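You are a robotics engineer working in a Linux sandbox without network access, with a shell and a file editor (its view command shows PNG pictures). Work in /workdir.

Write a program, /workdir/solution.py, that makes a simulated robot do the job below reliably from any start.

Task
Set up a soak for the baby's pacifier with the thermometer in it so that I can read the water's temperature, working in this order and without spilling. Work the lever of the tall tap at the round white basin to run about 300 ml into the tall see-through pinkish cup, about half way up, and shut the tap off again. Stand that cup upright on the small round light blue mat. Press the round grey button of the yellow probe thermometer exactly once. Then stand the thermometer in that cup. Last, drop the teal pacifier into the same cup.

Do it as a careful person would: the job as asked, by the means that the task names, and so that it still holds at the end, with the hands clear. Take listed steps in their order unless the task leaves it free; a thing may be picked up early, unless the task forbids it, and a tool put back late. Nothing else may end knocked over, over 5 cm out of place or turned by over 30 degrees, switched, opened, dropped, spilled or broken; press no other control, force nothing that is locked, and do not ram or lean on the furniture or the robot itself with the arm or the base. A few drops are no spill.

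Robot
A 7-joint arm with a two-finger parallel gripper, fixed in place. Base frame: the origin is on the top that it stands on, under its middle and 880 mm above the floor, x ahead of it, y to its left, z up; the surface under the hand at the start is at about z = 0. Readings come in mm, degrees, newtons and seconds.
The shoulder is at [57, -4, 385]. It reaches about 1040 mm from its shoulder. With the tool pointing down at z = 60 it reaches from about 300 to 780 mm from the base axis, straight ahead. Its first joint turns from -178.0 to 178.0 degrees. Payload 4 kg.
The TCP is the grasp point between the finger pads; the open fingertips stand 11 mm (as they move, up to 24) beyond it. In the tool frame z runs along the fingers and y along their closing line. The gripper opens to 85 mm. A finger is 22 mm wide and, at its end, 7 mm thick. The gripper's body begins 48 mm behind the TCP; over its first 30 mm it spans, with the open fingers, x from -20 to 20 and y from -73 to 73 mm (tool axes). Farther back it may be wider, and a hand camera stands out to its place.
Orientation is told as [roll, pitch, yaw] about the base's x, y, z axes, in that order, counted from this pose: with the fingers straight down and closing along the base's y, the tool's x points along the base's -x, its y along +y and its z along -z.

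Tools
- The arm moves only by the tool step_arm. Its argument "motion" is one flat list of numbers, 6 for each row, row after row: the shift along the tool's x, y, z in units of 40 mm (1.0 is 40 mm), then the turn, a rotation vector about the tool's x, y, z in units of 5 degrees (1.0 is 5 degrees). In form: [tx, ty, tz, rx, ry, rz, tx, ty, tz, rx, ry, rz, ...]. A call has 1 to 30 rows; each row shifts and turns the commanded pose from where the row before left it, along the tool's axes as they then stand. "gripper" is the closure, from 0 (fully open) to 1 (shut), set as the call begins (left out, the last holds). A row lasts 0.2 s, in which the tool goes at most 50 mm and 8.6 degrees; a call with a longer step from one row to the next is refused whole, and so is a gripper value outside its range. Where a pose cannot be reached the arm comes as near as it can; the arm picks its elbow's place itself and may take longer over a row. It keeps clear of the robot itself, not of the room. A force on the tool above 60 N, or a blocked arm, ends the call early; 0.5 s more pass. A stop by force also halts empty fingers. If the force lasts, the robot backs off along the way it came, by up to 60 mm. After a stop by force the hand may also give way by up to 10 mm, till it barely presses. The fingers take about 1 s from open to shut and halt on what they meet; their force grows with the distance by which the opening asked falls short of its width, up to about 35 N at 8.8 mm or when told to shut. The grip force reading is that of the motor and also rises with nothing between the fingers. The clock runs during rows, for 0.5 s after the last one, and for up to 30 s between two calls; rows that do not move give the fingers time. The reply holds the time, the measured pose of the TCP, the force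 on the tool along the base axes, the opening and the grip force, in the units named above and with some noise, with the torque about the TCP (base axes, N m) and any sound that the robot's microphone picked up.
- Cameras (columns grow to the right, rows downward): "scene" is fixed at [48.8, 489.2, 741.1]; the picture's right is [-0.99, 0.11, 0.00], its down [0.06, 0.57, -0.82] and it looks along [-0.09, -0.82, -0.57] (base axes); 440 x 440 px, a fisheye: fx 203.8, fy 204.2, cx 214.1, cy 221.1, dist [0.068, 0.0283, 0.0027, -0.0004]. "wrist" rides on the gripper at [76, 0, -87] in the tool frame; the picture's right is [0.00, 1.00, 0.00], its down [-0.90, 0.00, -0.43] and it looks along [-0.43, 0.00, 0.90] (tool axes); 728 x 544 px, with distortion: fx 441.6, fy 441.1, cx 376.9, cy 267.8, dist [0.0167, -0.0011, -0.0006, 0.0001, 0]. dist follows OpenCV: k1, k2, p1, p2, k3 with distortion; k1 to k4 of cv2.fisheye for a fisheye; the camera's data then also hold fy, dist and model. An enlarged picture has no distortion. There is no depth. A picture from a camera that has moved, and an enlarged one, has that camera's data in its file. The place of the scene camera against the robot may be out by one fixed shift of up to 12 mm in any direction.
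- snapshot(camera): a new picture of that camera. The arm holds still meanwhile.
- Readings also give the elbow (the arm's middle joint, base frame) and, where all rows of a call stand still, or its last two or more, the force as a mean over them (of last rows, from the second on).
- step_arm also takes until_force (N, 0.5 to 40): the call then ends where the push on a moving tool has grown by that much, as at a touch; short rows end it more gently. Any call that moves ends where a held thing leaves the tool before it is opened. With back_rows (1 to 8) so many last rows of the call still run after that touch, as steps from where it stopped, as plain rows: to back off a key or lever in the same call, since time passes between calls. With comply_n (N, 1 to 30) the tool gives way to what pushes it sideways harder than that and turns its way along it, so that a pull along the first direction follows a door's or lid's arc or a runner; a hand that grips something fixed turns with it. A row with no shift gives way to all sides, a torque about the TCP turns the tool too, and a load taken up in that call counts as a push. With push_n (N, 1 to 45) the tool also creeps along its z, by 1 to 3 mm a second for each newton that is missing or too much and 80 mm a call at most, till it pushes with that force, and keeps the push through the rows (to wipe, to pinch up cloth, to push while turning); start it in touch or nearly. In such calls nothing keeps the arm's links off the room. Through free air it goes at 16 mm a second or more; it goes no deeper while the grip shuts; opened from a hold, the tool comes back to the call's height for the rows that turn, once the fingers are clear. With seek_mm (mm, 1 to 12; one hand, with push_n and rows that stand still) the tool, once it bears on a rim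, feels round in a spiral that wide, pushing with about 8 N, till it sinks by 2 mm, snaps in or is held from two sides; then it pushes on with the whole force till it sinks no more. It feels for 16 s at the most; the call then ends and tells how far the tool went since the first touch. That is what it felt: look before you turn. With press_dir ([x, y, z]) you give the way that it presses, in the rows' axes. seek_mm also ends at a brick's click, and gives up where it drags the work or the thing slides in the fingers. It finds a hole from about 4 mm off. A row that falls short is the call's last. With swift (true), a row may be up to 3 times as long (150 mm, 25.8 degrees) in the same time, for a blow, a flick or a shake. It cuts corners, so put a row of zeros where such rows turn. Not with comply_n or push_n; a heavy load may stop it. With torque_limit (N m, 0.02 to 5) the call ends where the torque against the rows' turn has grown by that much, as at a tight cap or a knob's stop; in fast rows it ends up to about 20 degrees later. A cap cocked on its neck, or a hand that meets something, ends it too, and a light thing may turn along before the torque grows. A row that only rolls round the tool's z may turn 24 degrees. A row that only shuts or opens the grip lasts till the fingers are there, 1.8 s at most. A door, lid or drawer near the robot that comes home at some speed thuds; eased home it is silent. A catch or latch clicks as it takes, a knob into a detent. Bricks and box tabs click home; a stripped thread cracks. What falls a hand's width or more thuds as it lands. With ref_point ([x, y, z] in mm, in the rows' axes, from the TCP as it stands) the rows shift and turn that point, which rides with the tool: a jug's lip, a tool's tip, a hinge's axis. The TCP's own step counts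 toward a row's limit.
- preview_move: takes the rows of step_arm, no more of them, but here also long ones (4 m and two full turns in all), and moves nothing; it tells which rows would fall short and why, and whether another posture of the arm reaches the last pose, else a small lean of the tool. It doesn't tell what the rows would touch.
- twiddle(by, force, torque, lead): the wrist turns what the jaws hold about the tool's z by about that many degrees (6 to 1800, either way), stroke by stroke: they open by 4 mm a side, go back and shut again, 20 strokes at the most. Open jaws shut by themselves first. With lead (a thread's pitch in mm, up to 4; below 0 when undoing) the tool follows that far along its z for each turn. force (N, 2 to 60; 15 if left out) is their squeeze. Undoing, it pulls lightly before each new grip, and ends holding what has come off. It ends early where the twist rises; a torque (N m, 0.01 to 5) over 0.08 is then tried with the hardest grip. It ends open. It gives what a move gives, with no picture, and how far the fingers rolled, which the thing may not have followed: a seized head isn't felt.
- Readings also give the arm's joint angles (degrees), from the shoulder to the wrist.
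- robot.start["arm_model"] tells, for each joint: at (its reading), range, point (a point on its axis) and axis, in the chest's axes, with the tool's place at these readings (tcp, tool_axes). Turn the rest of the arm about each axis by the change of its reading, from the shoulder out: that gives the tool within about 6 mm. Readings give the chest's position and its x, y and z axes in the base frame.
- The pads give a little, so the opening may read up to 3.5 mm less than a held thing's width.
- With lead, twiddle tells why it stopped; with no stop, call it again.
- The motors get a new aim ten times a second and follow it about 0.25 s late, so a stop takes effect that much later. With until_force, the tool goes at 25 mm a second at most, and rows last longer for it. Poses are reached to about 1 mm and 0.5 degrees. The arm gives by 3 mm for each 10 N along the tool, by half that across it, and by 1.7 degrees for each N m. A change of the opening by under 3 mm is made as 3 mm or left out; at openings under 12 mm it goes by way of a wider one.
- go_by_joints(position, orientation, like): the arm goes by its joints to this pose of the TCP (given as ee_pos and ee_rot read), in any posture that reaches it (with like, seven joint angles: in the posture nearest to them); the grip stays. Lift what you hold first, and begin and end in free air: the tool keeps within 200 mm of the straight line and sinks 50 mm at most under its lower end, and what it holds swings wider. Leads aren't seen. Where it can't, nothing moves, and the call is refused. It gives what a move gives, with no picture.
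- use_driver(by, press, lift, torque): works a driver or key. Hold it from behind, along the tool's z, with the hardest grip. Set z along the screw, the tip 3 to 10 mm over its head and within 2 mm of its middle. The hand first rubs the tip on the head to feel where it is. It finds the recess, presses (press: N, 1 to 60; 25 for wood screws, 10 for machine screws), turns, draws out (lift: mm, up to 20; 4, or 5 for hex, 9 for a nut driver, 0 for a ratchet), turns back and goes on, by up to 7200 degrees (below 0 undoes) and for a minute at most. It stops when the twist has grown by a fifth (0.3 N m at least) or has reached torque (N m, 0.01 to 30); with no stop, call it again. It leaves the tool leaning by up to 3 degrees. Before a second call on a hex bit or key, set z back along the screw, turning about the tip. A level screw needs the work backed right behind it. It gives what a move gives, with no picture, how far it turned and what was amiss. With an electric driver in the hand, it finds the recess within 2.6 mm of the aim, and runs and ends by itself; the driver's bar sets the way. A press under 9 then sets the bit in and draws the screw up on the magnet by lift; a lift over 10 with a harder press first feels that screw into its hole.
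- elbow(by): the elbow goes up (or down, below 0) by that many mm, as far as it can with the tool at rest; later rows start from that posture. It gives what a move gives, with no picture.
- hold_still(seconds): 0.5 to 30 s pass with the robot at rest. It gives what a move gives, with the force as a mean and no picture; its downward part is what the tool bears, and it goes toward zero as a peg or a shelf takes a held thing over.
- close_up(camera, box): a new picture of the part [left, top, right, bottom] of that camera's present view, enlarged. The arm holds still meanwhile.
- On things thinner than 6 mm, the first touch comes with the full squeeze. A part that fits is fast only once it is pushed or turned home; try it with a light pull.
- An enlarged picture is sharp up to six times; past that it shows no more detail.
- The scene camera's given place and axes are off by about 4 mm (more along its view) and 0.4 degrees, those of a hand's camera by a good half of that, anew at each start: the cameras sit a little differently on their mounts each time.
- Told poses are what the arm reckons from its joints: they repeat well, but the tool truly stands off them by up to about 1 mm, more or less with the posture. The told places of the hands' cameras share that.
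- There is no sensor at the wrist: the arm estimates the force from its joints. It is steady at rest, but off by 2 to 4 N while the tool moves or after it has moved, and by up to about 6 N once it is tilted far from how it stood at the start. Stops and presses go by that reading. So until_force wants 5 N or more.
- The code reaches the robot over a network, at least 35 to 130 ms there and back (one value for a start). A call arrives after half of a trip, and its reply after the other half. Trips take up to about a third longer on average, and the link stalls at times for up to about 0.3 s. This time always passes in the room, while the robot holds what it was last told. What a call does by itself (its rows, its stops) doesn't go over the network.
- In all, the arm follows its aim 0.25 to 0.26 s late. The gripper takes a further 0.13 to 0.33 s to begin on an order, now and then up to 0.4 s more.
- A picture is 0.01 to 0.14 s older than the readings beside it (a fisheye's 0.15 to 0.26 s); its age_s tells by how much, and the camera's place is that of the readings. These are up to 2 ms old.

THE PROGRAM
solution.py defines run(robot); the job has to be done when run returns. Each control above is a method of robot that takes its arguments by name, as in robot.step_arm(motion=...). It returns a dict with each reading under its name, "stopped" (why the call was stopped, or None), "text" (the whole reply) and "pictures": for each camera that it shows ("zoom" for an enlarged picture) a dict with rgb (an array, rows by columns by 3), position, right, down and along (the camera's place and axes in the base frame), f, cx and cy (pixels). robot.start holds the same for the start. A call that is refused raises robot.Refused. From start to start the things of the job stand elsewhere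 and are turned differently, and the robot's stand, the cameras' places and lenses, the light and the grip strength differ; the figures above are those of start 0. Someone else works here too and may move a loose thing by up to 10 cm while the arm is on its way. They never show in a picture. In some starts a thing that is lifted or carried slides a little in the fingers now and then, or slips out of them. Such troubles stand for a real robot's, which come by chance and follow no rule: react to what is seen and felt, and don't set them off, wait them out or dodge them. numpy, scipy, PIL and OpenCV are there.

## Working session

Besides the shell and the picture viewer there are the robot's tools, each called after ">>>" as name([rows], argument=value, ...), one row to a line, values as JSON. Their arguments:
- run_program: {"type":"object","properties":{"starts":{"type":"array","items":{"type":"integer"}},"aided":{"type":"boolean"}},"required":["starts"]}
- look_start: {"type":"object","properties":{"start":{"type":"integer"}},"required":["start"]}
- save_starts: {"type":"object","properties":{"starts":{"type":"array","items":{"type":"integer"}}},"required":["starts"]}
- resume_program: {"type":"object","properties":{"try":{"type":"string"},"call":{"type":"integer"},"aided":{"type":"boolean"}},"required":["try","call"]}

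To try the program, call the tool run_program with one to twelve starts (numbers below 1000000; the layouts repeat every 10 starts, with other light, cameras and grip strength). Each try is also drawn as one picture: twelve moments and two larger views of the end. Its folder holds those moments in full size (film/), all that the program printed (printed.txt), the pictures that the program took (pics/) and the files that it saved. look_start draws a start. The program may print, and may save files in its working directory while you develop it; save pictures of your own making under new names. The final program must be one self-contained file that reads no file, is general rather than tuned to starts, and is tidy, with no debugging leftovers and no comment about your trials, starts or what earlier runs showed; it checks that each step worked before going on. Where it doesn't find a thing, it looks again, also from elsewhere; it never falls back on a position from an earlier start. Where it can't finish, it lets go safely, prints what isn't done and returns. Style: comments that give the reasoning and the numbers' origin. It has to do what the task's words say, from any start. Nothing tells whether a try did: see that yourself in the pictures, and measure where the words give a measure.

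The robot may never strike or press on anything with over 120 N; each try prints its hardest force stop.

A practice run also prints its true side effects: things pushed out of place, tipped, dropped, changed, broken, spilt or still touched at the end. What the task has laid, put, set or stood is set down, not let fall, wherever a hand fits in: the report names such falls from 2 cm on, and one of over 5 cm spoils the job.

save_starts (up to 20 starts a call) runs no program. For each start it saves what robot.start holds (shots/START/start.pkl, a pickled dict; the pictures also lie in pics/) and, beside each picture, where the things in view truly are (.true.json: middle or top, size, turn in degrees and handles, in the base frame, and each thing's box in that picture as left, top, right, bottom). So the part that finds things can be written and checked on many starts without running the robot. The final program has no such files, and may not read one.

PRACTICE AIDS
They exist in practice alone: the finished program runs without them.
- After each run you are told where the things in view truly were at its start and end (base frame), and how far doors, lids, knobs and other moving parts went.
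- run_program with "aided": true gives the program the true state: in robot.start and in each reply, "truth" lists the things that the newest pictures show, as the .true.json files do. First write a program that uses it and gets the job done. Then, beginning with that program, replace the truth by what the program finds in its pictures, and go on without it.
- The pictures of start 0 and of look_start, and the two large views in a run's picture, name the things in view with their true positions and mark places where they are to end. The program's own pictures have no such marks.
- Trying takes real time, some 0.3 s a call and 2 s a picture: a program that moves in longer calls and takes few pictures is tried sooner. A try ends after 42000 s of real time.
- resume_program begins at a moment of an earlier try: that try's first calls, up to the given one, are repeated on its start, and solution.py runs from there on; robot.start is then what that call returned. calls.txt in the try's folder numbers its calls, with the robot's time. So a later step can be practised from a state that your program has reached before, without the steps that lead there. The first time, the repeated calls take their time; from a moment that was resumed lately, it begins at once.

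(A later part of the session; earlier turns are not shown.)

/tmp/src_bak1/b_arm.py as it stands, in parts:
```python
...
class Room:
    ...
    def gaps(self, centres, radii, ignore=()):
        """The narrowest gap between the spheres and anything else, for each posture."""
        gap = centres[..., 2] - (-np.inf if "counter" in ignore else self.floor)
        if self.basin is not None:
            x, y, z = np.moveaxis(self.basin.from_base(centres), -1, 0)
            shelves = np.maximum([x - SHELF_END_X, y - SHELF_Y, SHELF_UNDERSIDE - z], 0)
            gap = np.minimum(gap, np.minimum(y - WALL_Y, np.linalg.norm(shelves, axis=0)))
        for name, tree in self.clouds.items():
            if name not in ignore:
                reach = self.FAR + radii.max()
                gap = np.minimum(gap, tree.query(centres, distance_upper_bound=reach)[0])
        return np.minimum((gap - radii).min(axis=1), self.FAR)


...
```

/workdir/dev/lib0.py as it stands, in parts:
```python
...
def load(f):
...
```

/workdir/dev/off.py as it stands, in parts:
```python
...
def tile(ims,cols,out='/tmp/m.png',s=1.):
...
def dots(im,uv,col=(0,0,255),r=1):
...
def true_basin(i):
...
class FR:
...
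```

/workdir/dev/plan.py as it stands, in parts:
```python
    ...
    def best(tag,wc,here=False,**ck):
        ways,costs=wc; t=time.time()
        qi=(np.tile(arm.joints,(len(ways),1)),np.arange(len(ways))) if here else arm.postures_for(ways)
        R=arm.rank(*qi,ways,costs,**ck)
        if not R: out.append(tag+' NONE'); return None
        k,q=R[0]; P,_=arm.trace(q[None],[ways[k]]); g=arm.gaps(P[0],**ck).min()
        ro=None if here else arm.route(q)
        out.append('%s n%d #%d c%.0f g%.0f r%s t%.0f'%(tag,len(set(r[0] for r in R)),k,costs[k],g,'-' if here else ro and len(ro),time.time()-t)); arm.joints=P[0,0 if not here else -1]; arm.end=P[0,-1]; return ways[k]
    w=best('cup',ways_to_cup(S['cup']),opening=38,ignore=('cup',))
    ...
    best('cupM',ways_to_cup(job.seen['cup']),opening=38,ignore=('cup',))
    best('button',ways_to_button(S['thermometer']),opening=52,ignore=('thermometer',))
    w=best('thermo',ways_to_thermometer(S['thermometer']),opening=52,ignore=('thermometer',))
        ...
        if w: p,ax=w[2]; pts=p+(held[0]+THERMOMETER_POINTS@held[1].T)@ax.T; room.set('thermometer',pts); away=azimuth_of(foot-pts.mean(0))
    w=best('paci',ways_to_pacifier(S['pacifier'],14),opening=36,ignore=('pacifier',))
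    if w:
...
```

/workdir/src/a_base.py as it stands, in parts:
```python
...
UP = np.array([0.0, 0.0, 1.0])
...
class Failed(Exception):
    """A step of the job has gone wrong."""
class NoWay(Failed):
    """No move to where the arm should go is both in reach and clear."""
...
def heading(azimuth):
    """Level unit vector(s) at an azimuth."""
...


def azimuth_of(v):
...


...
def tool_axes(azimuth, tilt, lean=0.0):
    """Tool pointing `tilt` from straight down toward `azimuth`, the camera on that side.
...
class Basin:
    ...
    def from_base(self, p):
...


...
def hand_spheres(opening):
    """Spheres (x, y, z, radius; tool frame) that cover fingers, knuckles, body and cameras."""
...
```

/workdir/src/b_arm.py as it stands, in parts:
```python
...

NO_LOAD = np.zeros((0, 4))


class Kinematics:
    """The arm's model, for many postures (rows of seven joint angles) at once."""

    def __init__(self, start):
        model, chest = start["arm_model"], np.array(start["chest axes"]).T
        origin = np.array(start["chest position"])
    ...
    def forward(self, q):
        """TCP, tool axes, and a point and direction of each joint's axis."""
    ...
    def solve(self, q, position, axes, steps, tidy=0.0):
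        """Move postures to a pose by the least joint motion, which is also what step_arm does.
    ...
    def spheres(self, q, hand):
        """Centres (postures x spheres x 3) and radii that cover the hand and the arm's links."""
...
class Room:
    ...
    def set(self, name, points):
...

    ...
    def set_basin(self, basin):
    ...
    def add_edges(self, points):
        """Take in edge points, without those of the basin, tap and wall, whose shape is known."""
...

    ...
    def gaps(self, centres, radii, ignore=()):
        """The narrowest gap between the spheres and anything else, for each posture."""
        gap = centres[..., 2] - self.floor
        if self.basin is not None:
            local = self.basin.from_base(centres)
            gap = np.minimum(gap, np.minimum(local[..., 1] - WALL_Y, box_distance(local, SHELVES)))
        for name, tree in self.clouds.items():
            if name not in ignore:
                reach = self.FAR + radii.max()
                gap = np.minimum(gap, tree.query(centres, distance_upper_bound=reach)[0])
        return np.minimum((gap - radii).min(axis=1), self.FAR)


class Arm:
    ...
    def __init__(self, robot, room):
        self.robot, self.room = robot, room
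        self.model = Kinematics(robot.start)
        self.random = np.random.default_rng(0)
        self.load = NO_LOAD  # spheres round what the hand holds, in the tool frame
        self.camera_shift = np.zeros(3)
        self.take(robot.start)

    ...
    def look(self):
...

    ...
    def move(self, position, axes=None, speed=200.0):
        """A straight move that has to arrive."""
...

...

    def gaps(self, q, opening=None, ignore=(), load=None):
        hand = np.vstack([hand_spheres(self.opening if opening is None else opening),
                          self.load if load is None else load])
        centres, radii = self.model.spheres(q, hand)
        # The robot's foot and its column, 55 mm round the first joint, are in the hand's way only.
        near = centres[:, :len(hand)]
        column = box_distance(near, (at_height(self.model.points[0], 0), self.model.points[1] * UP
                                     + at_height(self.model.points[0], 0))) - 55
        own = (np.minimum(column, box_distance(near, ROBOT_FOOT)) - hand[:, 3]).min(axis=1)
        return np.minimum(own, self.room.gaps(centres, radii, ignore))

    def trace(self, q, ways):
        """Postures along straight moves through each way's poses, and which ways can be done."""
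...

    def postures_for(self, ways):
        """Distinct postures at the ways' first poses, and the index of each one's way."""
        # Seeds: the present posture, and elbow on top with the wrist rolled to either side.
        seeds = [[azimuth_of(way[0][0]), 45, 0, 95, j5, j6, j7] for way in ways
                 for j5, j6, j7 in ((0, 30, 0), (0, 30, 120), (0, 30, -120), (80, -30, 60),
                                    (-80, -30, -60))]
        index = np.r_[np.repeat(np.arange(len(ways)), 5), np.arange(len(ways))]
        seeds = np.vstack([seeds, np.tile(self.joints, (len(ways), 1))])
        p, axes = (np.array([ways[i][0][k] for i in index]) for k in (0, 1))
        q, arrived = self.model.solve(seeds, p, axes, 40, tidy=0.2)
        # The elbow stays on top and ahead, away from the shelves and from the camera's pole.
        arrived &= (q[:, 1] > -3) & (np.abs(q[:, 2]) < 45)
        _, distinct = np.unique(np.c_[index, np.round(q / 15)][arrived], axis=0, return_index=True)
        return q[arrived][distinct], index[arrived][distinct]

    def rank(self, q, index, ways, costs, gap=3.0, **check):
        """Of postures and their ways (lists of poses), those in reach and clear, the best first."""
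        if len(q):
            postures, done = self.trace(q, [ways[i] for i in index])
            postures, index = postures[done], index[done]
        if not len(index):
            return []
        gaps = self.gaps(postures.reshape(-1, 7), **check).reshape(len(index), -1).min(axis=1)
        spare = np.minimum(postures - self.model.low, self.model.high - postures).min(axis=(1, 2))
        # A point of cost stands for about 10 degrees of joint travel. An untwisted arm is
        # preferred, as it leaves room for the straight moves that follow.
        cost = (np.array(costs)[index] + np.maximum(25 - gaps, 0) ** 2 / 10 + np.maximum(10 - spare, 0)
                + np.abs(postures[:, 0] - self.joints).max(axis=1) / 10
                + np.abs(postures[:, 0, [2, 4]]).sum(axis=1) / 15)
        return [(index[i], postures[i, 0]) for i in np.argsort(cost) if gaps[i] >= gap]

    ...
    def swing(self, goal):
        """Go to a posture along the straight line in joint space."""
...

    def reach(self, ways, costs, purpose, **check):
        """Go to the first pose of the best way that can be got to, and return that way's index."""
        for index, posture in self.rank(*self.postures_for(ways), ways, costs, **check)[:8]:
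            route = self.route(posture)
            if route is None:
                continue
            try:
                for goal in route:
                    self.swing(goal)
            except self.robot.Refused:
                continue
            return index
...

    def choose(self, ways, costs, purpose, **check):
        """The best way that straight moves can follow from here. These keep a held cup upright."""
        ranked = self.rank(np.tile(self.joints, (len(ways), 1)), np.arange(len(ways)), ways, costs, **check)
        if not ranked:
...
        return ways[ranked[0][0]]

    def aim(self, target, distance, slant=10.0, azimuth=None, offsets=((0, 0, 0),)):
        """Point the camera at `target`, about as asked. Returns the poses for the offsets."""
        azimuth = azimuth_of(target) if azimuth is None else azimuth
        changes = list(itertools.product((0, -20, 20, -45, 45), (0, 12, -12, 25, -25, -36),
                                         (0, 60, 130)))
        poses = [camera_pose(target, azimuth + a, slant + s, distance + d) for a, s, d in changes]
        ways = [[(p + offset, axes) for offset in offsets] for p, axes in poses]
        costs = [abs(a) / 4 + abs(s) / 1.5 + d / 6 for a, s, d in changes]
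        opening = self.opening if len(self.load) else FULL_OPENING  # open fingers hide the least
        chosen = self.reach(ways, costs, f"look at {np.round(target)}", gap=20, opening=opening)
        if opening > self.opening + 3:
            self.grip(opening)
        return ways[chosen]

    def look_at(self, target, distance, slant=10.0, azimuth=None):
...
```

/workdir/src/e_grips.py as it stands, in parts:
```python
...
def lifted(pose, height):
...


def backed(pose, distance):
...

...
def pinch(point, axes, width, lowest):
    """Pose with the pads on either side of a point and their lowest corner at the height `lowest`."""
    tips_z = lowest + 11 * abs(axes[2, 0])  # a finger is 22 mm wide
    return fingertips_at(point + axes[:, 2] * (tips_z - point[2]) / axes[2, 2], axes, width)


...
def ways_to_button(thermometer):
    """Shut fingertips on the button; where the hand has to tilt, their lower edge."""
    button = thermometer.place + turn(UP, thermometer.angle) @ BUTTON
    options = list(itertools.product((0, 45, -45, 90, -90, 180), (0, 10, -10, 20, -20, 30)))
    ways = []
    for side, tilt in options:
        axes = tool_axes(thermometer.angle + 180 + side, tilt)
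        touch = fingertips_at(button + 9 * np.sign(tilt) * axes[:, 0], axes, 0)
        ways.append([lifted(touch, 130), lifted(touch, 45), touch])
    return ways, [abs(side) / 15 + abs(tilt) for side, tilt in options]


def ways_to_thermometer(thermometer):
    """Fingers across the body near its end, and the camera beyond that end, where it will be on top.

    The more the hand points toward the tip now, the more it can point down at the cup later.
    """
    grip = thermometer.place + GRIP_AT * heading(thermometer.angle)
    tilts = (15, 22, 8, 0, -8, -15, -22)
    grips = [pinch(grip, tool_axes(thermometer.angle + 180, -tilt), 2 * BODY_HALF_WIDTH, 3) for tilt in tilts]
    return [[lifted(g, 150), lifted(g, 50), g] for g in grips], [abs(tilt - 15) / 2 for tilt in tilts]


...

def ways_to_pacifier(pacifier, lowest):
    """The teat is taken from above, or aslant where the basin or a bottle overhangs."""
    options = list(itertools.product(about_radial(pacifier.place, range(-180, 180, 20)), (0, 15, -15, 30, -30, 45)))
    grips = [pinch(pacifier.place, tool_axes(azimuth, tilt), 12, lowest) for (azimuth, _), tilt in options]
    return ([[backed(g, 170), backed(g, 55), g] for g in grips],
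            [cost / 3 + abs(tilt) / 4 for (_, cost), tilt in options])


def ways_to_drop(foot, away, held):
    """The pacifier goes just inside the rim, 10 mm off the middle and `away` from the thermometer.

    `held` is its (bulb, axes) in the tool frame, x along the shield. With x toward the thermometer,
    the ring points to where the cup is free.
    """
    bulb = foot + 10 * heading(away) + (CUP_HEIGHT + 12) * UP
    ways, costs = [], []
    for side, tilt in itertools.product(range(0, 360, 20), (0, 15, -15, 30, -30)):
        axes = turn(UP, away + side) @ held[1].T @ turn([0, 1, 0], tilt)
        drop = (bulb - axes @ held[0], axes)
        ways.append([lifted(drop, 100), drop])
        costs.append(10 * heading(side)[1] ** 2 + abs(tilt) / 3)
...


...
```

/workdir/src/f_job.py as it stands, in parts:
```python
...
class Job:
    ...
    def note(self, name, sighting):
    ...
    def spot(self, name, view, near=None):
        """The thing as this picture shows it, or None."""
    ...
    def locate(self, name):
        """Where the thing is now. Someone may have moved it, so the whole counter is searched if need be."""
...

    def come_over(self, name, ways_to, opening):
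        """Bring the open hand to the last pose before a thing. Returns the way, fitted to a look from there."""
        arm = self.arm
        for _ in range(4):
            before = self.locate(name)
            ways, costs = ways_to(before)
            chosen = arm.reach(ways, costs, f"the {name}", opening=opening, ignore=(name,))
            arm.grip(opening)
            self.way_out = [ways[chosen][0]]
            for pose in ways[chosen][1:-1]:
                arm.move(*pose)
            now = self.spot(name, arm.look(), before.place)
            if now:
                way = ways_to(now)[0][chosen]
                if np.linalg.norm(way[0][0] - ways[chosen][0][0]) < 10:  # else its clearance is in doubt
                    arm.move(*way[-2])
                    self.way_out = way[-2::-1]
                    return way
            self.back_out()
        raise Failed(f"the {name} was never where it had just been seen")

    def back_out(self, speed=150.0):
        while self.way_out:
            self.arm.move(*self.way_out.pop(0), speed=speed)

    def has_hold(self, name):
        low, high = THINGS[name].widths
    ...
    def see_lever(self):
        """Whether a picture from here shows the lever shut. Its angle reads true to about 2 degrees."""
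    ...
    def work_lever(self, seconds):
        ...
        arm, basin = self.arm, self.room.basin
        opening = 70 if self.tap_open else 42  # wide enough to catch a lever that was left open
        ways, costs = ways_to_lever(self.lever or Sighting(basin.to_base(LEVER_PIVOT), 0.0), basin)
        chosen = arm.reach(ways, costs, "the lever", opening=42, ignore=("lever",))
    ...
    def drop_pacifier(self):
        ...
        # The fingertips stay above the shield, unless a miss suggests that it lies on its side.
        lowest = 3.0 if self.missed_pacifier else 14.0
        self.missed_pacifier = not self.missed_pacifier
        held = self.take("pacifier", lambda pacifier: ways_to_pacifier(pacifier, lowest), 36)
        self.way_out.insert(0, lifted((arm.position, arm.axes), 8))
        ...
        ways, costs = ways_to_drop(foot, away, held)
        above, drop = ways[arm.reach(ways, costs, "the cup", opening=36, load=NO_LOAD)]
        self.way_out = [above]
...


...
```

```bash
cd /workdir; cat > dev/plan2.py <<'E'
exec(open('/workdir/dev/off.py').read())
E=pickle.load(open('/workdir/dev/E.pkl','rb')); ims=[]
for i in (3,14,17,9,10,6):
    job=Job(FR(i)); room,arm=job.room,job.arm; b=true_basin(i); room.set_basin(b); room.floor=0
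    for e in E[i][0]: room.add_edges(e)
    S=dict(zip(('thermometer','pacifier','cup','mat'),(Sighting(*s) for s in E[i][1:])))
    for n in S: job.note(n,S[n])
    job.note('cup',Sighting(S['mat'].place,1))
    P=S['pacifier'].place; H=hand_spheres(30)
    O=np.array(list(itertools.product(range(-180,180,10),range(-40,51,5),range(-30,31,10))))
    G=[pinch(P,tool_axes(b.azimuth+a,t,l),12,14) for a,t,l in O]
    C=np.array([p+H[:,:3]@ax.T for p,ax in G]); room.floor=-50; g=room.gaps(C,H[:,3],('pacifier',)); room.floor=0
    print(i,'hand only',[(O[k].tolist(),round(g[k])) for k in np.argsort(-g)[:4]])
    ok=np.argsort(-g)[:400]; ok=ok[g[ok]>-3]; ways=[[G[k]] for k in ok]; q,idx=arm.postures_for(ways); room.floor=-50; gg=arm.gaps(q,opening=30,ignore=('pacifier',))
    print('   arm',len(ok),len(set(idx)),[(O[ok[idx[k]]].tolist(),round(gg[k])) for k in np.argsort(-gg)[:5]])
    im=np.full((500,500,3),255,np.uint8); f=lambda p:(np.array([250,250])+(b.from_base(p)-b.from_base(P))[...,:2]*[1.2,-1.2])
    for e in room.edges[::-1]: dots(im,f(e),tuple(int(c) for c in cv2.applyColorMap(np.uint8([[min(e[2],250)]]),cv2.COLORMAP_JET)[0,0]),2)
    dots(im,f(b.origin+190*heading(np.arange(0,360,2))),(0,0,0)); dots(im,f(P),(0,0,255),6); dots(im,f(room.clouds['tap'].data),(90,90,90)); ims.append(im)
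tile(ims,3)
E
python3 dev/plan2.py
```

```text
3 hand only [([130, 40, 30], 39), ([130, 35, 30], 39), ([140, 50, 30], 38), ([140, 45, 30], 38)]
   arm 400 3 [([-50, 5, 10], -3), ([-50, 5, 10], -4), ([40, 30, 0], -30), ([40, 30, 0], -30), ([40, 30, 0], -31)]
14 hand only [([50, 50, 0], 32), ([50, 50, 10], 32), ([50, 45, 0], 32), ([50, 45, 10], 31)]
   arm 400 4 [([-110, -10, 20], 21), ([-110, -10, 20], 21), ([-110, -5, 20], 20), ([-110, -5, 20], 20), ([-120, -20, 20], 10)]
17 hand only [([-100, -40, -30], 36), ([-110, -35, -30], 33), ([-110, -30, -30], 33), ([-110, -40, -30], 31)]
   arm 400 24 [([30, 5, -10], 14), ([30, 5, -10], 14), ([30, 5, -10], 14), ([30, 5, 0], 14), ([40, 10, 0], 13)]
9 hand only [([-10, -5, 20], 53), ([120, 35, 10], 53), ([-160, 15, -20], 52), ([-160, 10, -20], 52)]
   arm 400 0 []
10 hand only [([-180, -25, 30], 37), ([170, -25, 30], 36), ([-170, -20, 30], 36), ([170, -30, 30], 35)]
   arm 400 400 [([-180, -25, 30], 37), ([-180, -25, 30], 37), ([-170, -20, 30], 36), ([-170, -20, 30], 36), ([-170, -20, 30], 36)]
6 hand only [([100, -40, 30], 42), ([110, -30, 30], 37), ([100, -35, 30], 37), ([140, -15, 30], 36)]
   arm 400 397 [([100, -40, 30], 42), ([100, -40, 30], 42), ([100, -40, 30], 42), ([110, -30, 30], 37), ([110, -30, 30], 37)]
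```

View /tmp/m.png

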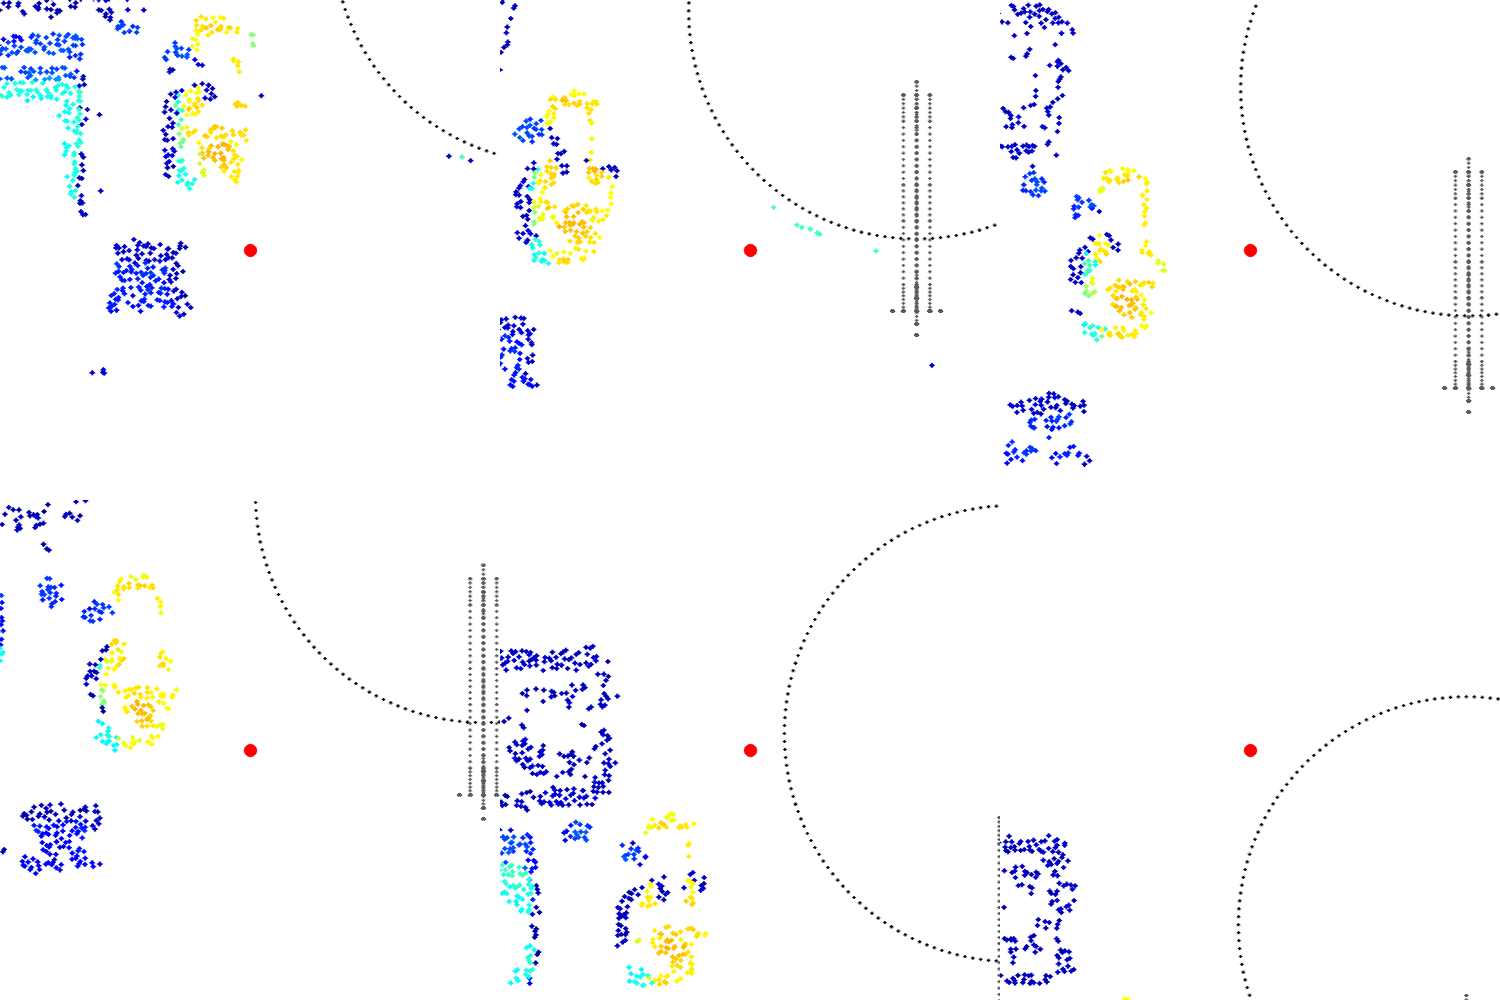

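```bash
cd /workdir; cat > dev/plan2.py <<'E'
exec(open('/workdir/dev/off.py').read())
E=pickle.load(open('/workdir/dev/E.pkl','rb')); ims=[]
for i in (3,14,17,9):
    job=Job(FR(i)); room,arm=job.room,job.arm; b=true_basin(i); room.set_basin(b); room.floor=0
    for e in E[i][0]: room.add_edges(e)
    S=dict(zip(('thermometer','pacifier','cup','mat'),(Sighting(*s) for s in E[i][1:])))
    for n in S: job.note(n,S[n])
    job.note('cup',Sighting(S['mat'].place,1)); m=arm.model
    if i==3: print([(m.tool.T@(p-m.tcp)) for p in m.points[4:]],m.points[:4])
    P=S['pacifier'].place; H=hand_spheres(30)
    O=np.array(list(itertools.product(range(-180,180,10),range(-50,61,5),range(-40,41,10))))
    G=[pinch(P,tool_axes(b.azimuth+a,t,l),12,14) for a,t,l in O]
    W=np.array([p+ax@m.tool.T@(m.points[5]-m.tcp) for p,ax in G]); d=np.hypot(np.hypot(W[:,0],W[:,1])-57,W[:,2]-385)
    C=np.array([p+H[:,:3]@ax.T for p,ax in G]); room.floor=-50; g=room.gaps(C,H[:,3],('pacifier',)); room.floor=0
    g[d>745]=-99
    print(i,'r %.0f az %.0f'%(np.hypot(*P[:2]),azimuth_of(P)-b.azimuth),'hand only',[(O[k].tolist(),round(g[k]),round(d[k])) for k in np.argsort(-g)[:4]])
    ok=np.argsort(-g)[:500]; ok=ok[g[ok]>-3]; ways=[[G[k]] for k in ok]; q,idx=arm.postures_for(ways); room.floor=-50; gg=arm.gaps(q,opening=30,ignore=('pacifier',))
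    print('   arm',len(ok),len(set(idx)),'dmax',d[ok[idx]].max().round())
    for L in (0,10,20,30,40):
        kk=[k for k in np.argsort(-gg) if abs(O[ok[idx[k]],2])==L][:1]
        for k in kk: print('     ',O[ok[idx[k]]].tolist(),round(gg[k]),round(d[ok[idx[k]]]),q[k].round())
E
python3 dev/plan2.py
```

```text
[array([  27. , -102.2, -315.7]), array([  -0.2,    0. , -309.5]), array([   0. ,    0. , -142.1])] [[ 59.9   0.2 256.4]
 [ 65.1  -1.2 384.7]
 [ 76.8  17.5 594. ]
 [ 76.3  39.6 803.4]]
3 r 770 az -40 hand only [([-40, -5, 0], 27, 742), ([-50, -5, 0], 26, 741), ([150, 0, -20], 25, 741), ([-30, -5, 0], 24, 741)]
   arm 500 455 dmax 737.0
      [60, 10, 0] 16 725 [  -4.   87.  -40.   21. -148.  -78.  -82.]
      [150, 0, -10] 19 726 [  7.  85.  38.  23. 132. -81.  24.]
      [-110, -5, 20] 16 625 [  8.  69.  19.  66. 130. -40. 150.]
      [-120, -15, 30] 13 590 [  1.  68.  12.  75. 106. -35. 173.]
      [-50, 10, -40] 12 732 [ 23.  95.  10.   9.  30.  87. -29.]
14 r 874 az -29 hand only [([-120, -30, 20], 24, 742), ([30, 35, 0], 24, 744), ([-110, -10, 20], 22, 726), ([-110, -15, 20], 22, 735)]
   arm 384 272 dmax 731.0
      [0, 20, 0] 14 725 [-37.  90.  -5.  11.  -7.  64.  40.]
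      [20, 20, -10] 15 709 [ -42.   87.  -40.   25. -148.  -53. -128.]
      [-110, -10, 20] 21 726 [-35.  91.  36.   8. 126. -68. 117.]
      [-90, -10, 30] 6 723 [-40.  93.  33.   9. 116. -68. 146.]
      [0, 55, 40] 7 717 [-52. 106. -17.   5. -51.  68.  57.]
17 r 806 az -27 hand only [([40, 5, 0], 14, 739), ([30, 5, -10], 14, 688), ([30, 5, 0], 14, 735), ([40, 10, 0], 13, 730)]
   arm 103 91 dmax 737.0
      [30, 5, 0] 14 735 [  19.   91.   42.    5.  133.  -83. -121.]
      [30, 5, -10] 14 688 [  11.   79.  -31.   41. -141.  -56. -140.]
      [40, 0, -20] 8 652 [  14.   74.  -24.   54. -132.  -43. -146.]
      [10, 10, -30] 1 622 [34. 71. 13. 65. 25. 25.  4.]
9 r 834 az -32 hand only [([-50, 10, -10], 24, 745), ([-20, 5, -20], 23, 735), ([-30, 10, -20], 22, 727), ([-40, 15, -20], 20, 720)]
   arm 299 176 dmax 734.0
      [-60, 10, 0] 14 729 [-33.  91.   2.   6.   3.  75. -28.]
      [-50, 15, -10] 14 719 [-28.  85.   5.  21.  10.  64. -25.]
      [-30, 10, -20] 22 727 [-26.  88.   6.  15.  16.  69.  -8.]
      [-30, 20, -30] 14 683 [ -32.   83.  -33.   43. -100.  -60.  141.]
      [-30, 20, 40] 8 712 [-52.  94. -12.  14. -34.  70.  28.]
```

```bash
cd /workdir; python3 - <<'E'
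def sub(f,a,b,c=1):
    s=open(f).read(); assert s.count(a)==c,(f,a,s.count(a)); open(f,'w').write(s.replace(a,b))
B='src/b_arm.py'; G='src/e_grips.py'; J='src/f_job.py'
sub(B,'''        gap = centres[..., 2] - self.floor''','''        gap = centres[..., 2] - (-np.inf if "counter" in ignore else self.floor)''')
s=open(B).read()
i=s.index("    def gaps(self, q,"); j=s.index("        # The robot's foot and")
s=s[:i]+'''    def hand(self, opening=None, load=None):
        return np.vstack([hand_spheres(self.opening if opening is None else opening),
                          self.load if load is None else load])

    def gaps(self, q, ignore=(), **hand):
        hand = self.hand(**hand)
        centres, radii = self.model.spheres(q, hand)
'''+s[j:]
i=s.index("    def postures_for("); j=s.index("        q, arrived = self.model.solve(seeds")
s=s[:i]+'''    def shortlist(self, ways, costs, ignore=(), **hand):
        """Indices of the most promising ways, judged quickly by the hand alone and the arm's length."""
        hand, model = self.hand(**hand), self.model
        p, axes = (np.array([[pose[k] for pose in way] for way in ways]) for k in (0, 1))
        centres = p[:, :, None] + hand[:, :3] @ np.swapaxes(axes, -1, -2)
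        gaps = self.room.gaps(centres.reshape(len(ways), -1, 3), np.tile(hand[:, 3], p.shape[1]), ignore)
        wrist = p + axes @ model.tool.T @ (model.points[5] - model.tcp) - model.points[1]
        stretch = np.linalg.norm(wrist, axis=2).max(axis=1)
        cost = np.array(costs) + tightness(gaps) + np.maximum(stretch - STRETCH + 15, 0)
        return [i for i in np.argsort(cost) if gaps[i] > 0 and stretch[i] < STRETCH + 5][:50]

    def postures_for(self, ways, numbers):
        """Distinct postures at the first poses of the ways with these numbers, and each one's number."""
        # Seeds: elbow on top with the wrist rolled to either side, and the present posture.
        wrists = ((0, 30, 0), (0, 30, 120), (0, 30, -120), (80, -30, 60), (-80, -30, -60))
        seeds = np.array([[[azimuth_of(ways[i][0][0]), 45, 0, 95, *wrist] for wrist in wrists] + [self.joints]
                          for i in numbers]).reshape(-1, 7)
        index = np.repeat(numbers, len(wrists) + 1)
        p, axes = (np.array([ways[i][0][k] for i in index]) for k in (0, 1))
'''+s[j:]
s=s.replace("np.maximum(25 - gaps, 0) ** 2 / 10 + np.maximum(10 - spare, 0)","tightness(gaps) + np.maximum(12 - spare, 0)")
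s=s.replace('''NO_LOAD = np.zeros((0, 4))
''','''NO_LOAD = np.zeros((0, 4))
STRETCH = 733.0  # from shoulder to wrist with the elbow straight


def tightness(gaps):
    """The cost of passing close to something: what was seen may be a few mm off."""
    return np.maximum(25 - gaps, 0) ** 2 / 10
''')
s=s.replace('''    def reach(self, ways, costs, purpose, **check):
        """Go to the first pose of the best way that can be got to, and return that way's index."""
        for index, posture in self.rank(*self.postures_for(ways), ways, costs, **check)[:8]:''','''    def reach(self, ways, costs, purpose, gap=3.0, **check):
        """Go to the first pose of the best way that can be got to, and return that way's index."""
        numbers = self.shortlist(ways, costs, **check)
        ranked = self.rank(*self.postures_for(ways, numbers), ways, costs, gap, **check) if numbers else []
        for index, posture in ranked[:8]:''')
open(B,'w').write(s)
sub(G,'''    tips_z = lowest + 11 * abs(axes[2, 0])  # a finger is 22 mm wide''','''    tips_z = lowest + 11 * abs(axes[2, 0]) + (width / 2 + 7) * abs(axes[2, 1])  # a fingertip is 22 by 7''')
s=open(G).read()
i=s.index("def ways_to_pacifier"); j=s.index("def ways_to_drop")
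s=s[:i]+'''def ways_to_pacifier(pacifier, lowest):
    """The teat can be taken from any side, and aslant. Between basin and bottles few of these fit."""
    outward = azimuth_of(pacifier.place)
    ways, costs = [], []
    for side, tilt, lean in itertools.product(range(-180, 180, 10), range(-20, 46, 5), (0, 10, -10, 20, -20)):
        grip = pinch(pacifier.place, tool_axes(outward + side, tilt, lean), 12, lowest)
        high = backed(grip, 170)
        # The arm cannot reach as far out up there as it can down at the counter.
        ways.append([(high[0] - 20 * heading(outward), high[1]), backed(grip, 55), grip])
        costs.append(abs(side) / 24 + abs(tilt) / 4 + lean ** 2 / 50)
    return ways, costs


'''+s[j:]
s=s.replace("[abs(tilt - 15) / 2 for tilt in tilts]","[(tilt - 15) ** 2 / 20 for tilt in tilts]")
open(G,'w').write(s)
sub(J,'ignore=(name,))','ignore=(name, "counter"))')
sub(J,'3.0 if self.missed_pacifier else 14.0','3.0 if self.missed_pacifier else 13.0')
sub(J,'ways_to_pacifier(pacifier, lowest), 36)','ways_to_pacifier(pacifier, lowest), 32)')
sub(J,'"the cup", opening=36, load','"the cup", opening=32, load')
s=open('dev/plan.py').read()
s=s.replace("arm.postures_for(ways)","arm.postures_for(ways,arm.shortlist(ways,costs,**ck))").replace("ignore=('pacifier',)","ignore=('pacifier','counter')").replace("ignore=('thermometer',)","ignore=('thermometer','counter')").replace("opening=36","opening=32").replace(",14)",",13)")
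s=s.replace("arm.end=P[0,-1];","arm.end=P[0,-1]; tag=='paci' and out.append(str(P[0,-1].round()));")
open('dev/plan.py','w').write(s)
E
python3 dev/plan.py | sed 's/.*cupM[^|]*|//'
```

```text
 button n14 #0 c0 g18 r1 t0 | thermo n4 #0 c0 g17 r1 t0 | into n19 #8 c3 g18 r1 t0 | paci n49 #1185 c12 g25 r1 t2 | [ -9.  65.   5. 102. -33. -31.   5.] | drop n48 #15 c7 g17 r2 t0
 button n35 #0 c0 g60 r1 t1 | thermo n7 #0 c0 g60 r1 t0 | into n11 #10 c6 g18 r1 t0 | paci n50 #1697 c6 g24 r2 t2 | [  2.  54.   3. 104.  24.  19.  31.] | drop n50 #50 c1 g18 r1 t1
 button n27 #30 c12 g23 r1 t1 | thermo n4 #3 c11 g17 r1 t0 | into n18 #0 c0 g15 r1 t1 | paci n50 #1220 c3 g26 r2 t2 | [-52.  59.   1.  88.  -0.  24.  -6.] | drop n46 #75 c7 g18 r1 t1
 button n34 #0 c0 g15 r1 t1 | thermo n6 #0 c0 g14 r1 t0 | into n19 #4 c2 g18 r1 t1 | paci NONE
 button n27 #0 c0 g16 r2 t1 | thermo n7 #0 c0 g16 r1 t0 | into n12 #10 c6 g18 r2 t1 | paci n22 #1577 c7 g14 r1 t3 | [-34.  86.  -6.  19.   2.  58.  45.] | drop n49 #70 c10 g18 r1 t1
 button n27 #0 c0 g20 r1 t1 | thermo n4 #0 c0 g19 r1 t0 | into n16 #0 c0 g18 r1 t1 | paci n50 #790 c3 g27 r1 t3 | [ 41.  55.   8.  97. -13.  28. -62.] | drop n46 #80 c4 g17 r1 t1
 button n28 #0 c0 g49 r1 t1 | thermo n7 #0 c0 g47 r1 t0 | into n12 #10 c6 g18 r1 t1 | paci n50 #2251 c10 g20 r1 t3 | [ -5.  62.  -8.  80.  32.  43. 110.] | drop n47 #50 c1 g16 r2 t1
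 button n23 #0 c0 g15 r1 t1 | thermo n7 #0 c0 g12 r1 t0 | into n16 #0 c0 g18 r1 t1 | paci n30 #1637 c5 g13 r2 t3 | [20. 76. -4. 41.  8. 53. 44.] | drop n50 #80 c4 g17 r1 t1
 button n9 #32 c22 g19 r1 t1 | thermo n3 #4 c26 g13 r1 t0 | into n16 #0 c0 g10 r1 t1 | paci n49 #1300 c5 g26 r1 t4 | [-24.  54.  -1. 111.   0.  -5.   3.] | drop n49 #85 c1 g18 r1 t1
 button n28 #12 c3 g60 r1 t0 | thermo n7 #0 c0 g60 r1 t0 | into n16 #0 c0 g18 r1 t1 | paci n25 #1429 c10 g17 r1 t2 | [-27.  85.   4.  21.  15.  64.  10.] | drop n50 #85 c1 g17 r2 t1
```

```bash
cd /workdir; python3 - <<'E'
def sub(f,a,b,c=1):
    s=open(f).read(); assert s.count(a)==c,(f,a,s.count(a)); open(f,'w').write(s.replace(a,b))
B='src/b_arm.py'; G='src/e_grips.py'; J='src/f_job.py'
s=open(B).read()
i=s.index("    def shortlist("); j=s.index("    def postures_for(")
s=s[:i]+'''    def shortlist(self, ways, costs, ignore=(), **hand):
        """Numbers of the most promising ways, judged quickly by hand and forearm and the arm's length."""
        hand, model = self.hand(**hand), self.model
        p, axes = (np.array([[pose[k] for pose in way] for way in ways]) for k in (0, 1))
        wrist = p + axes @ model.tool.T @ (model.points[5] - model.tcp)
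        inward = model.points[1] - wrist
        forearm = wrist[:, :, None] + inward[:, :, None] * np.array([[0], [0.1], [0.2]])
        centres = np.concatenate([p[:, :, None] + hand[:, :3] @ np.swapaxes(axes, -1, -2), forearm], axis=2)
        radii = np.tile(np.r_[hand[:, 3], 48, 48, 48], p.shape[1])
        gaps = self.room.gaps(centres.reshape(len(ways), -1, 3), radii, ignore)
        stretch = np.linalg.norm(inward, axis=2).max(axis=1)
        cost = np.array(costs) + tightness(gaps) + np.maximum(stretch - STRETCH + 15, 0)
        return [i for i in np.argsort(cost) if gaps[i] > 0 and stretch[i] < STRETCH + 5][:50]

'''+s[j:]
i=s.index("    def reach("); j=s.index("    def choose(")
s=s[:i]+'''    def free_air_near(self, q, **check):
        """A posture with room to swing in, one straight and clear move from `q`: upward and maybe aside."""
        if self.gaps(q[None])[0] >= 20:
            return q
        p, axes = (part[0] for part in self.model.forward(q[None])[:2])
        sideways = np.vstack([np.zeros(3)] + [d * heading(np.arange(0, 360, 45)) for d in (25, 60, 120)])
        offsets = np.vstack([sideways + height * UP for height in (50, 100, 150)])
        postures, done = self.trace(np.tile(q, (len(offsets), 1)), [[(p + o, axes)] for o in offsets])
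        gaps = self.gaps(postures.reshape(-1, 7), **check).reshape(len(offsets), -1).min(axis=1)
        cost = tightness(gaps) + tightness(self.gaps(postures[:, -1]) - 8) + np.linalg.norm(offsets, axis=1) / 50
        cost[~done | (gaps < 3)] = np.inf
        return postures[np.argmin(cost), -1] if np.isfinite(cost.min()) else q

    def reach(self, ways, costs, purpose, gap=3.0, **check):
        """Go to the first pose of the best way that can be got to, and return that way's number."""
        numbers = self.shortlist(ways, costs, **check)
        ranked = self.rank(*self.postures_for(ways, numbers), ways, costs, gap, **check) if numbers else []
        for number, posture in ranked[:8]:
            route = self.route(self.free_air_near(posture, **check))
            if route is None:
                continue
            try:
                for goal in route:
                    self.swing(goal)
            except self.robot.Refused:
                continue
            self.entry = self.position, self.axes
            if check.get("opening", self.opening) != self.opening and not len(self.load):
                self.grip(check["opening"])
            if np.linalg.norm(self.position - ways[number][0][0]) > 3:
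                self.move(*ways[number][0], speed=120)
            return number
        raise NoWay(f"the arm has no clear way to {purpose}")

'''+s[j:]
s=s.replace('''            if check.get("opening", self.opening) != self.opening and not len(self.load):''','''            if abs(check.get("opening", self.opening) - self.opening) > 3 and not len(self.load):''')
s=s.replace('''        chosen = self.reach(ways, costs, f"look at {np.round(target)}", gap=20, opening=opening)
        if opening > self.opening + 3:
            self.grip(opening)
        return ways[chosen]
''','''        return ways[self.reach(ways, costs, f"look at {np.round(target)}", gap=20, opening=opening)]
''')
s=s.replace('''        self.camera_shift = np.zeros(3)
''','''        self.entry = None  # the pose in free air at which the last swing ended
        self.camera_shift = np.zeros(3)
''')
open(B,'w').write(s)
sub(G,"[lifted(touch, 130), lifted(touch, 45), touch]","[lifted(touch, 45), touch]")
sub(G,"[[lifted(g, 150), lifted(g, 50), g] for g in grips]","[[lifted(g, 50), g] for g in grips]")
sub(G,'''        high = backed(grip, 170)
        # The arm cannot reach as far out up there as it can down at the counter.
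        ways.append([(high[0] - 20 * heading(outward), high[1]), backed(grip, 55), grip])''','''        ways.append([backed(grip, 42), grip])''')
s=open(J).read()
i=s.index("    def come_over("); j=s.index("    def back_out(")
s=s[:i]+'''    def come_over(self, name, ways_to, opening):
        """Bring the open hand just before a thing. Returns that pose and the next, fitted to a look from there."""
        arm = self.arm
        for _ in range(4):
            first = self.locate(name)
            ways, costs = ways_to(first)
            chosen = arm.reach(ways, costs, f"the {name}", opening=opening, ignore=(name, "counter"))
            self.way_out = [arm.entry]
            second = self.spot(name, arm.look(), first.place)
            if second:
                way = ways_to(second)[0][chosen]
                if np.linalg.norm(way[0][0] - ways[chosen][0][0]) < 8:  # else its clearance is in doubt
                    arm.move(*way[0])
                    self.way_out = [way[0], arm.entry]
                    return way
            self.back_out()
        raise Failed(f"the {name} was never where it had just been seen")

'''+s[j:]
s=s.replace('''        while self.way_out:
            self.arm.move(*self.way_out.pop(0), speed=speed)''','''        while self.way_out:
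            pose = self.way_out.pop(0)
            if np.linalg.norm(pose[0] - self.arm.position) > 5:
                self.arm.move(*pose, speed=speed)''')
s=s.replace('''        arm.grip(opening)
        if not self.see_lever() and not self.tap_open:''','''        self.way_out = [arm.entry]
        if self.tap_open:
            arm.grip(70)  # wide enough to catch a lever that was left open
        elif not self.see_lever():''').replace('''        opening = 70 if self.tap_open else 42  # wide enough to catch a lever that was left open
''','')
open(J,'w').write(s)
s=open('dev/plan.py').read()
s=s.replace("ro=None if here else arm.route(q)","e=arm.free_air_near(q,**ck); ro=None if here else arm.route(e); e is q or out.append('via %s g%.0f'%(b.axes.T@np.diff(arm.model.forward(np.array([q,e]))[0],axis=0)[0].round(),arm.gaps(e[None])[0]))")
s=s.replace("arm.joints=P[0,0 if not here else -1]","arm.joints=e")
open('dev/plan.py','w').write(s)
E
python3 dev/plan.py | sed 's/cup n.*cupM[^|]*|//'
```

```text
10  button n14 #0 c0 g18 r2 t0 | thermo n4 #0 c0 g17 r1 t0 | into n19 #8 c3 g18 r2 t1 | paci n50 #1175 c10 g25 r2 t2 | [ -4.  63.  16.  95. -20.  -8. -11.] | drop n47 #10 c4 g18 r2 t1
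1  button n35 #12 c3 g60 r2 t0 | thermo n7 #0 c0 g60 r1 t0 | into n11 #10 c6 g18 r1 t0 | paci n50 #1697 c6 g24 r2 t2 | [  2.  54.   3. 104.  23.  18.  32.] | drop n50 #50 c1 g18 r2 t1
2  button n27 #0 c0 g23 r2 t0 | thermo n4 #3 c11 g17 r1 t0 | into n18 #0 c0 g15 r1 t1 | paci n50 #1220 c3 g26 r2 t2 | [-53.  59.   0.  88.   2.  24.  -8.] | drop n46 #75 c7 g18 r2 t1
3  button n34 #0 c0 g15 r2 t0 | thermo n6 #0 c0 g14 r1 t0 | into n19 #4 c2 g18 r2 t1 | via [  0.   25.5 100. ] g32 | paci n2 #1142 c3 g13 r2 t3 | [ 10.  89.   2.  10.   7.  86. -25.] | drop n50 #70 c10 g18 r2 t1
14  button n27 #6 c3 g24 r2 t1 | thermo n7 #0 c0 g16 r1 t0 | into n12 #10 c6 g18 r2 t1 | paci n45 #1652 c9 g15 r1 t2 | [-38.  84. -10.  26.  -3.  52.  62.] | drop n49 #65 c10 g17 r2 t1
5  button n27 #0 c0 g20 r2 t0 | thermo n4 #0 c0 g19 r1 t0 | into n16 #0 c0 g18 r1 t1 | paci n50 #861 c4 g26 r2 t2 | [ 33.  53.  -0. 107. -23.  12. -38.] | drop n50 #80 c4 g17 r2 t1
6  button n28 #24 c6 g33 r2 t1 | thermo n7 #0 c0 g47 r1 t0 | into n12 #10 c6 g18 r1 t0 | via [ 0.  0. 50.] g32 | paci n50 #2251 c10 g21 r2 t2 | [ -7.  62. -11.  80.  36.  44. 107.] | drop n47 #50 c1 g16 r2 t1
17  button n23 #0 c0 g15 r2 t1 | thermo n7 #0 c0 g12 r1 t0 | into n16 #0 c0 g18 r2 t1 | via [  0.   0. 100.] g41 | paci n37 #1707 c6 g14 r1 t3 | [18. 76. -5. 41.  7. 52. 55.] | drop n49 #75 c7 g18 r2 t1
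8  button n9 #32 c22 g19 r2 t0 | thermo n3 #4 c26 g13 r1 t0 | into n16 #0 c0 g10 r2 t1 | paci n50 #1300 c5 g26 r2 t3 | [-24.  54.  -1. 111.   2.  -5.   2.] | drop n49 #85 c1 g18 r2 t1
9  button n28 #0 c0 g60 r2 t0 | thermo n7 #0 c0 g60 r1 t0 | into n16 #0 c0 g18 r1 t0 | via [ 0.  0. 50.] g33 | paci n29 #1429 c10 g17 r2 t2 | [-27.  85.   4.  21.  15.  64.  10.] | drop n50 #85 c1 g17 r2 t1
```

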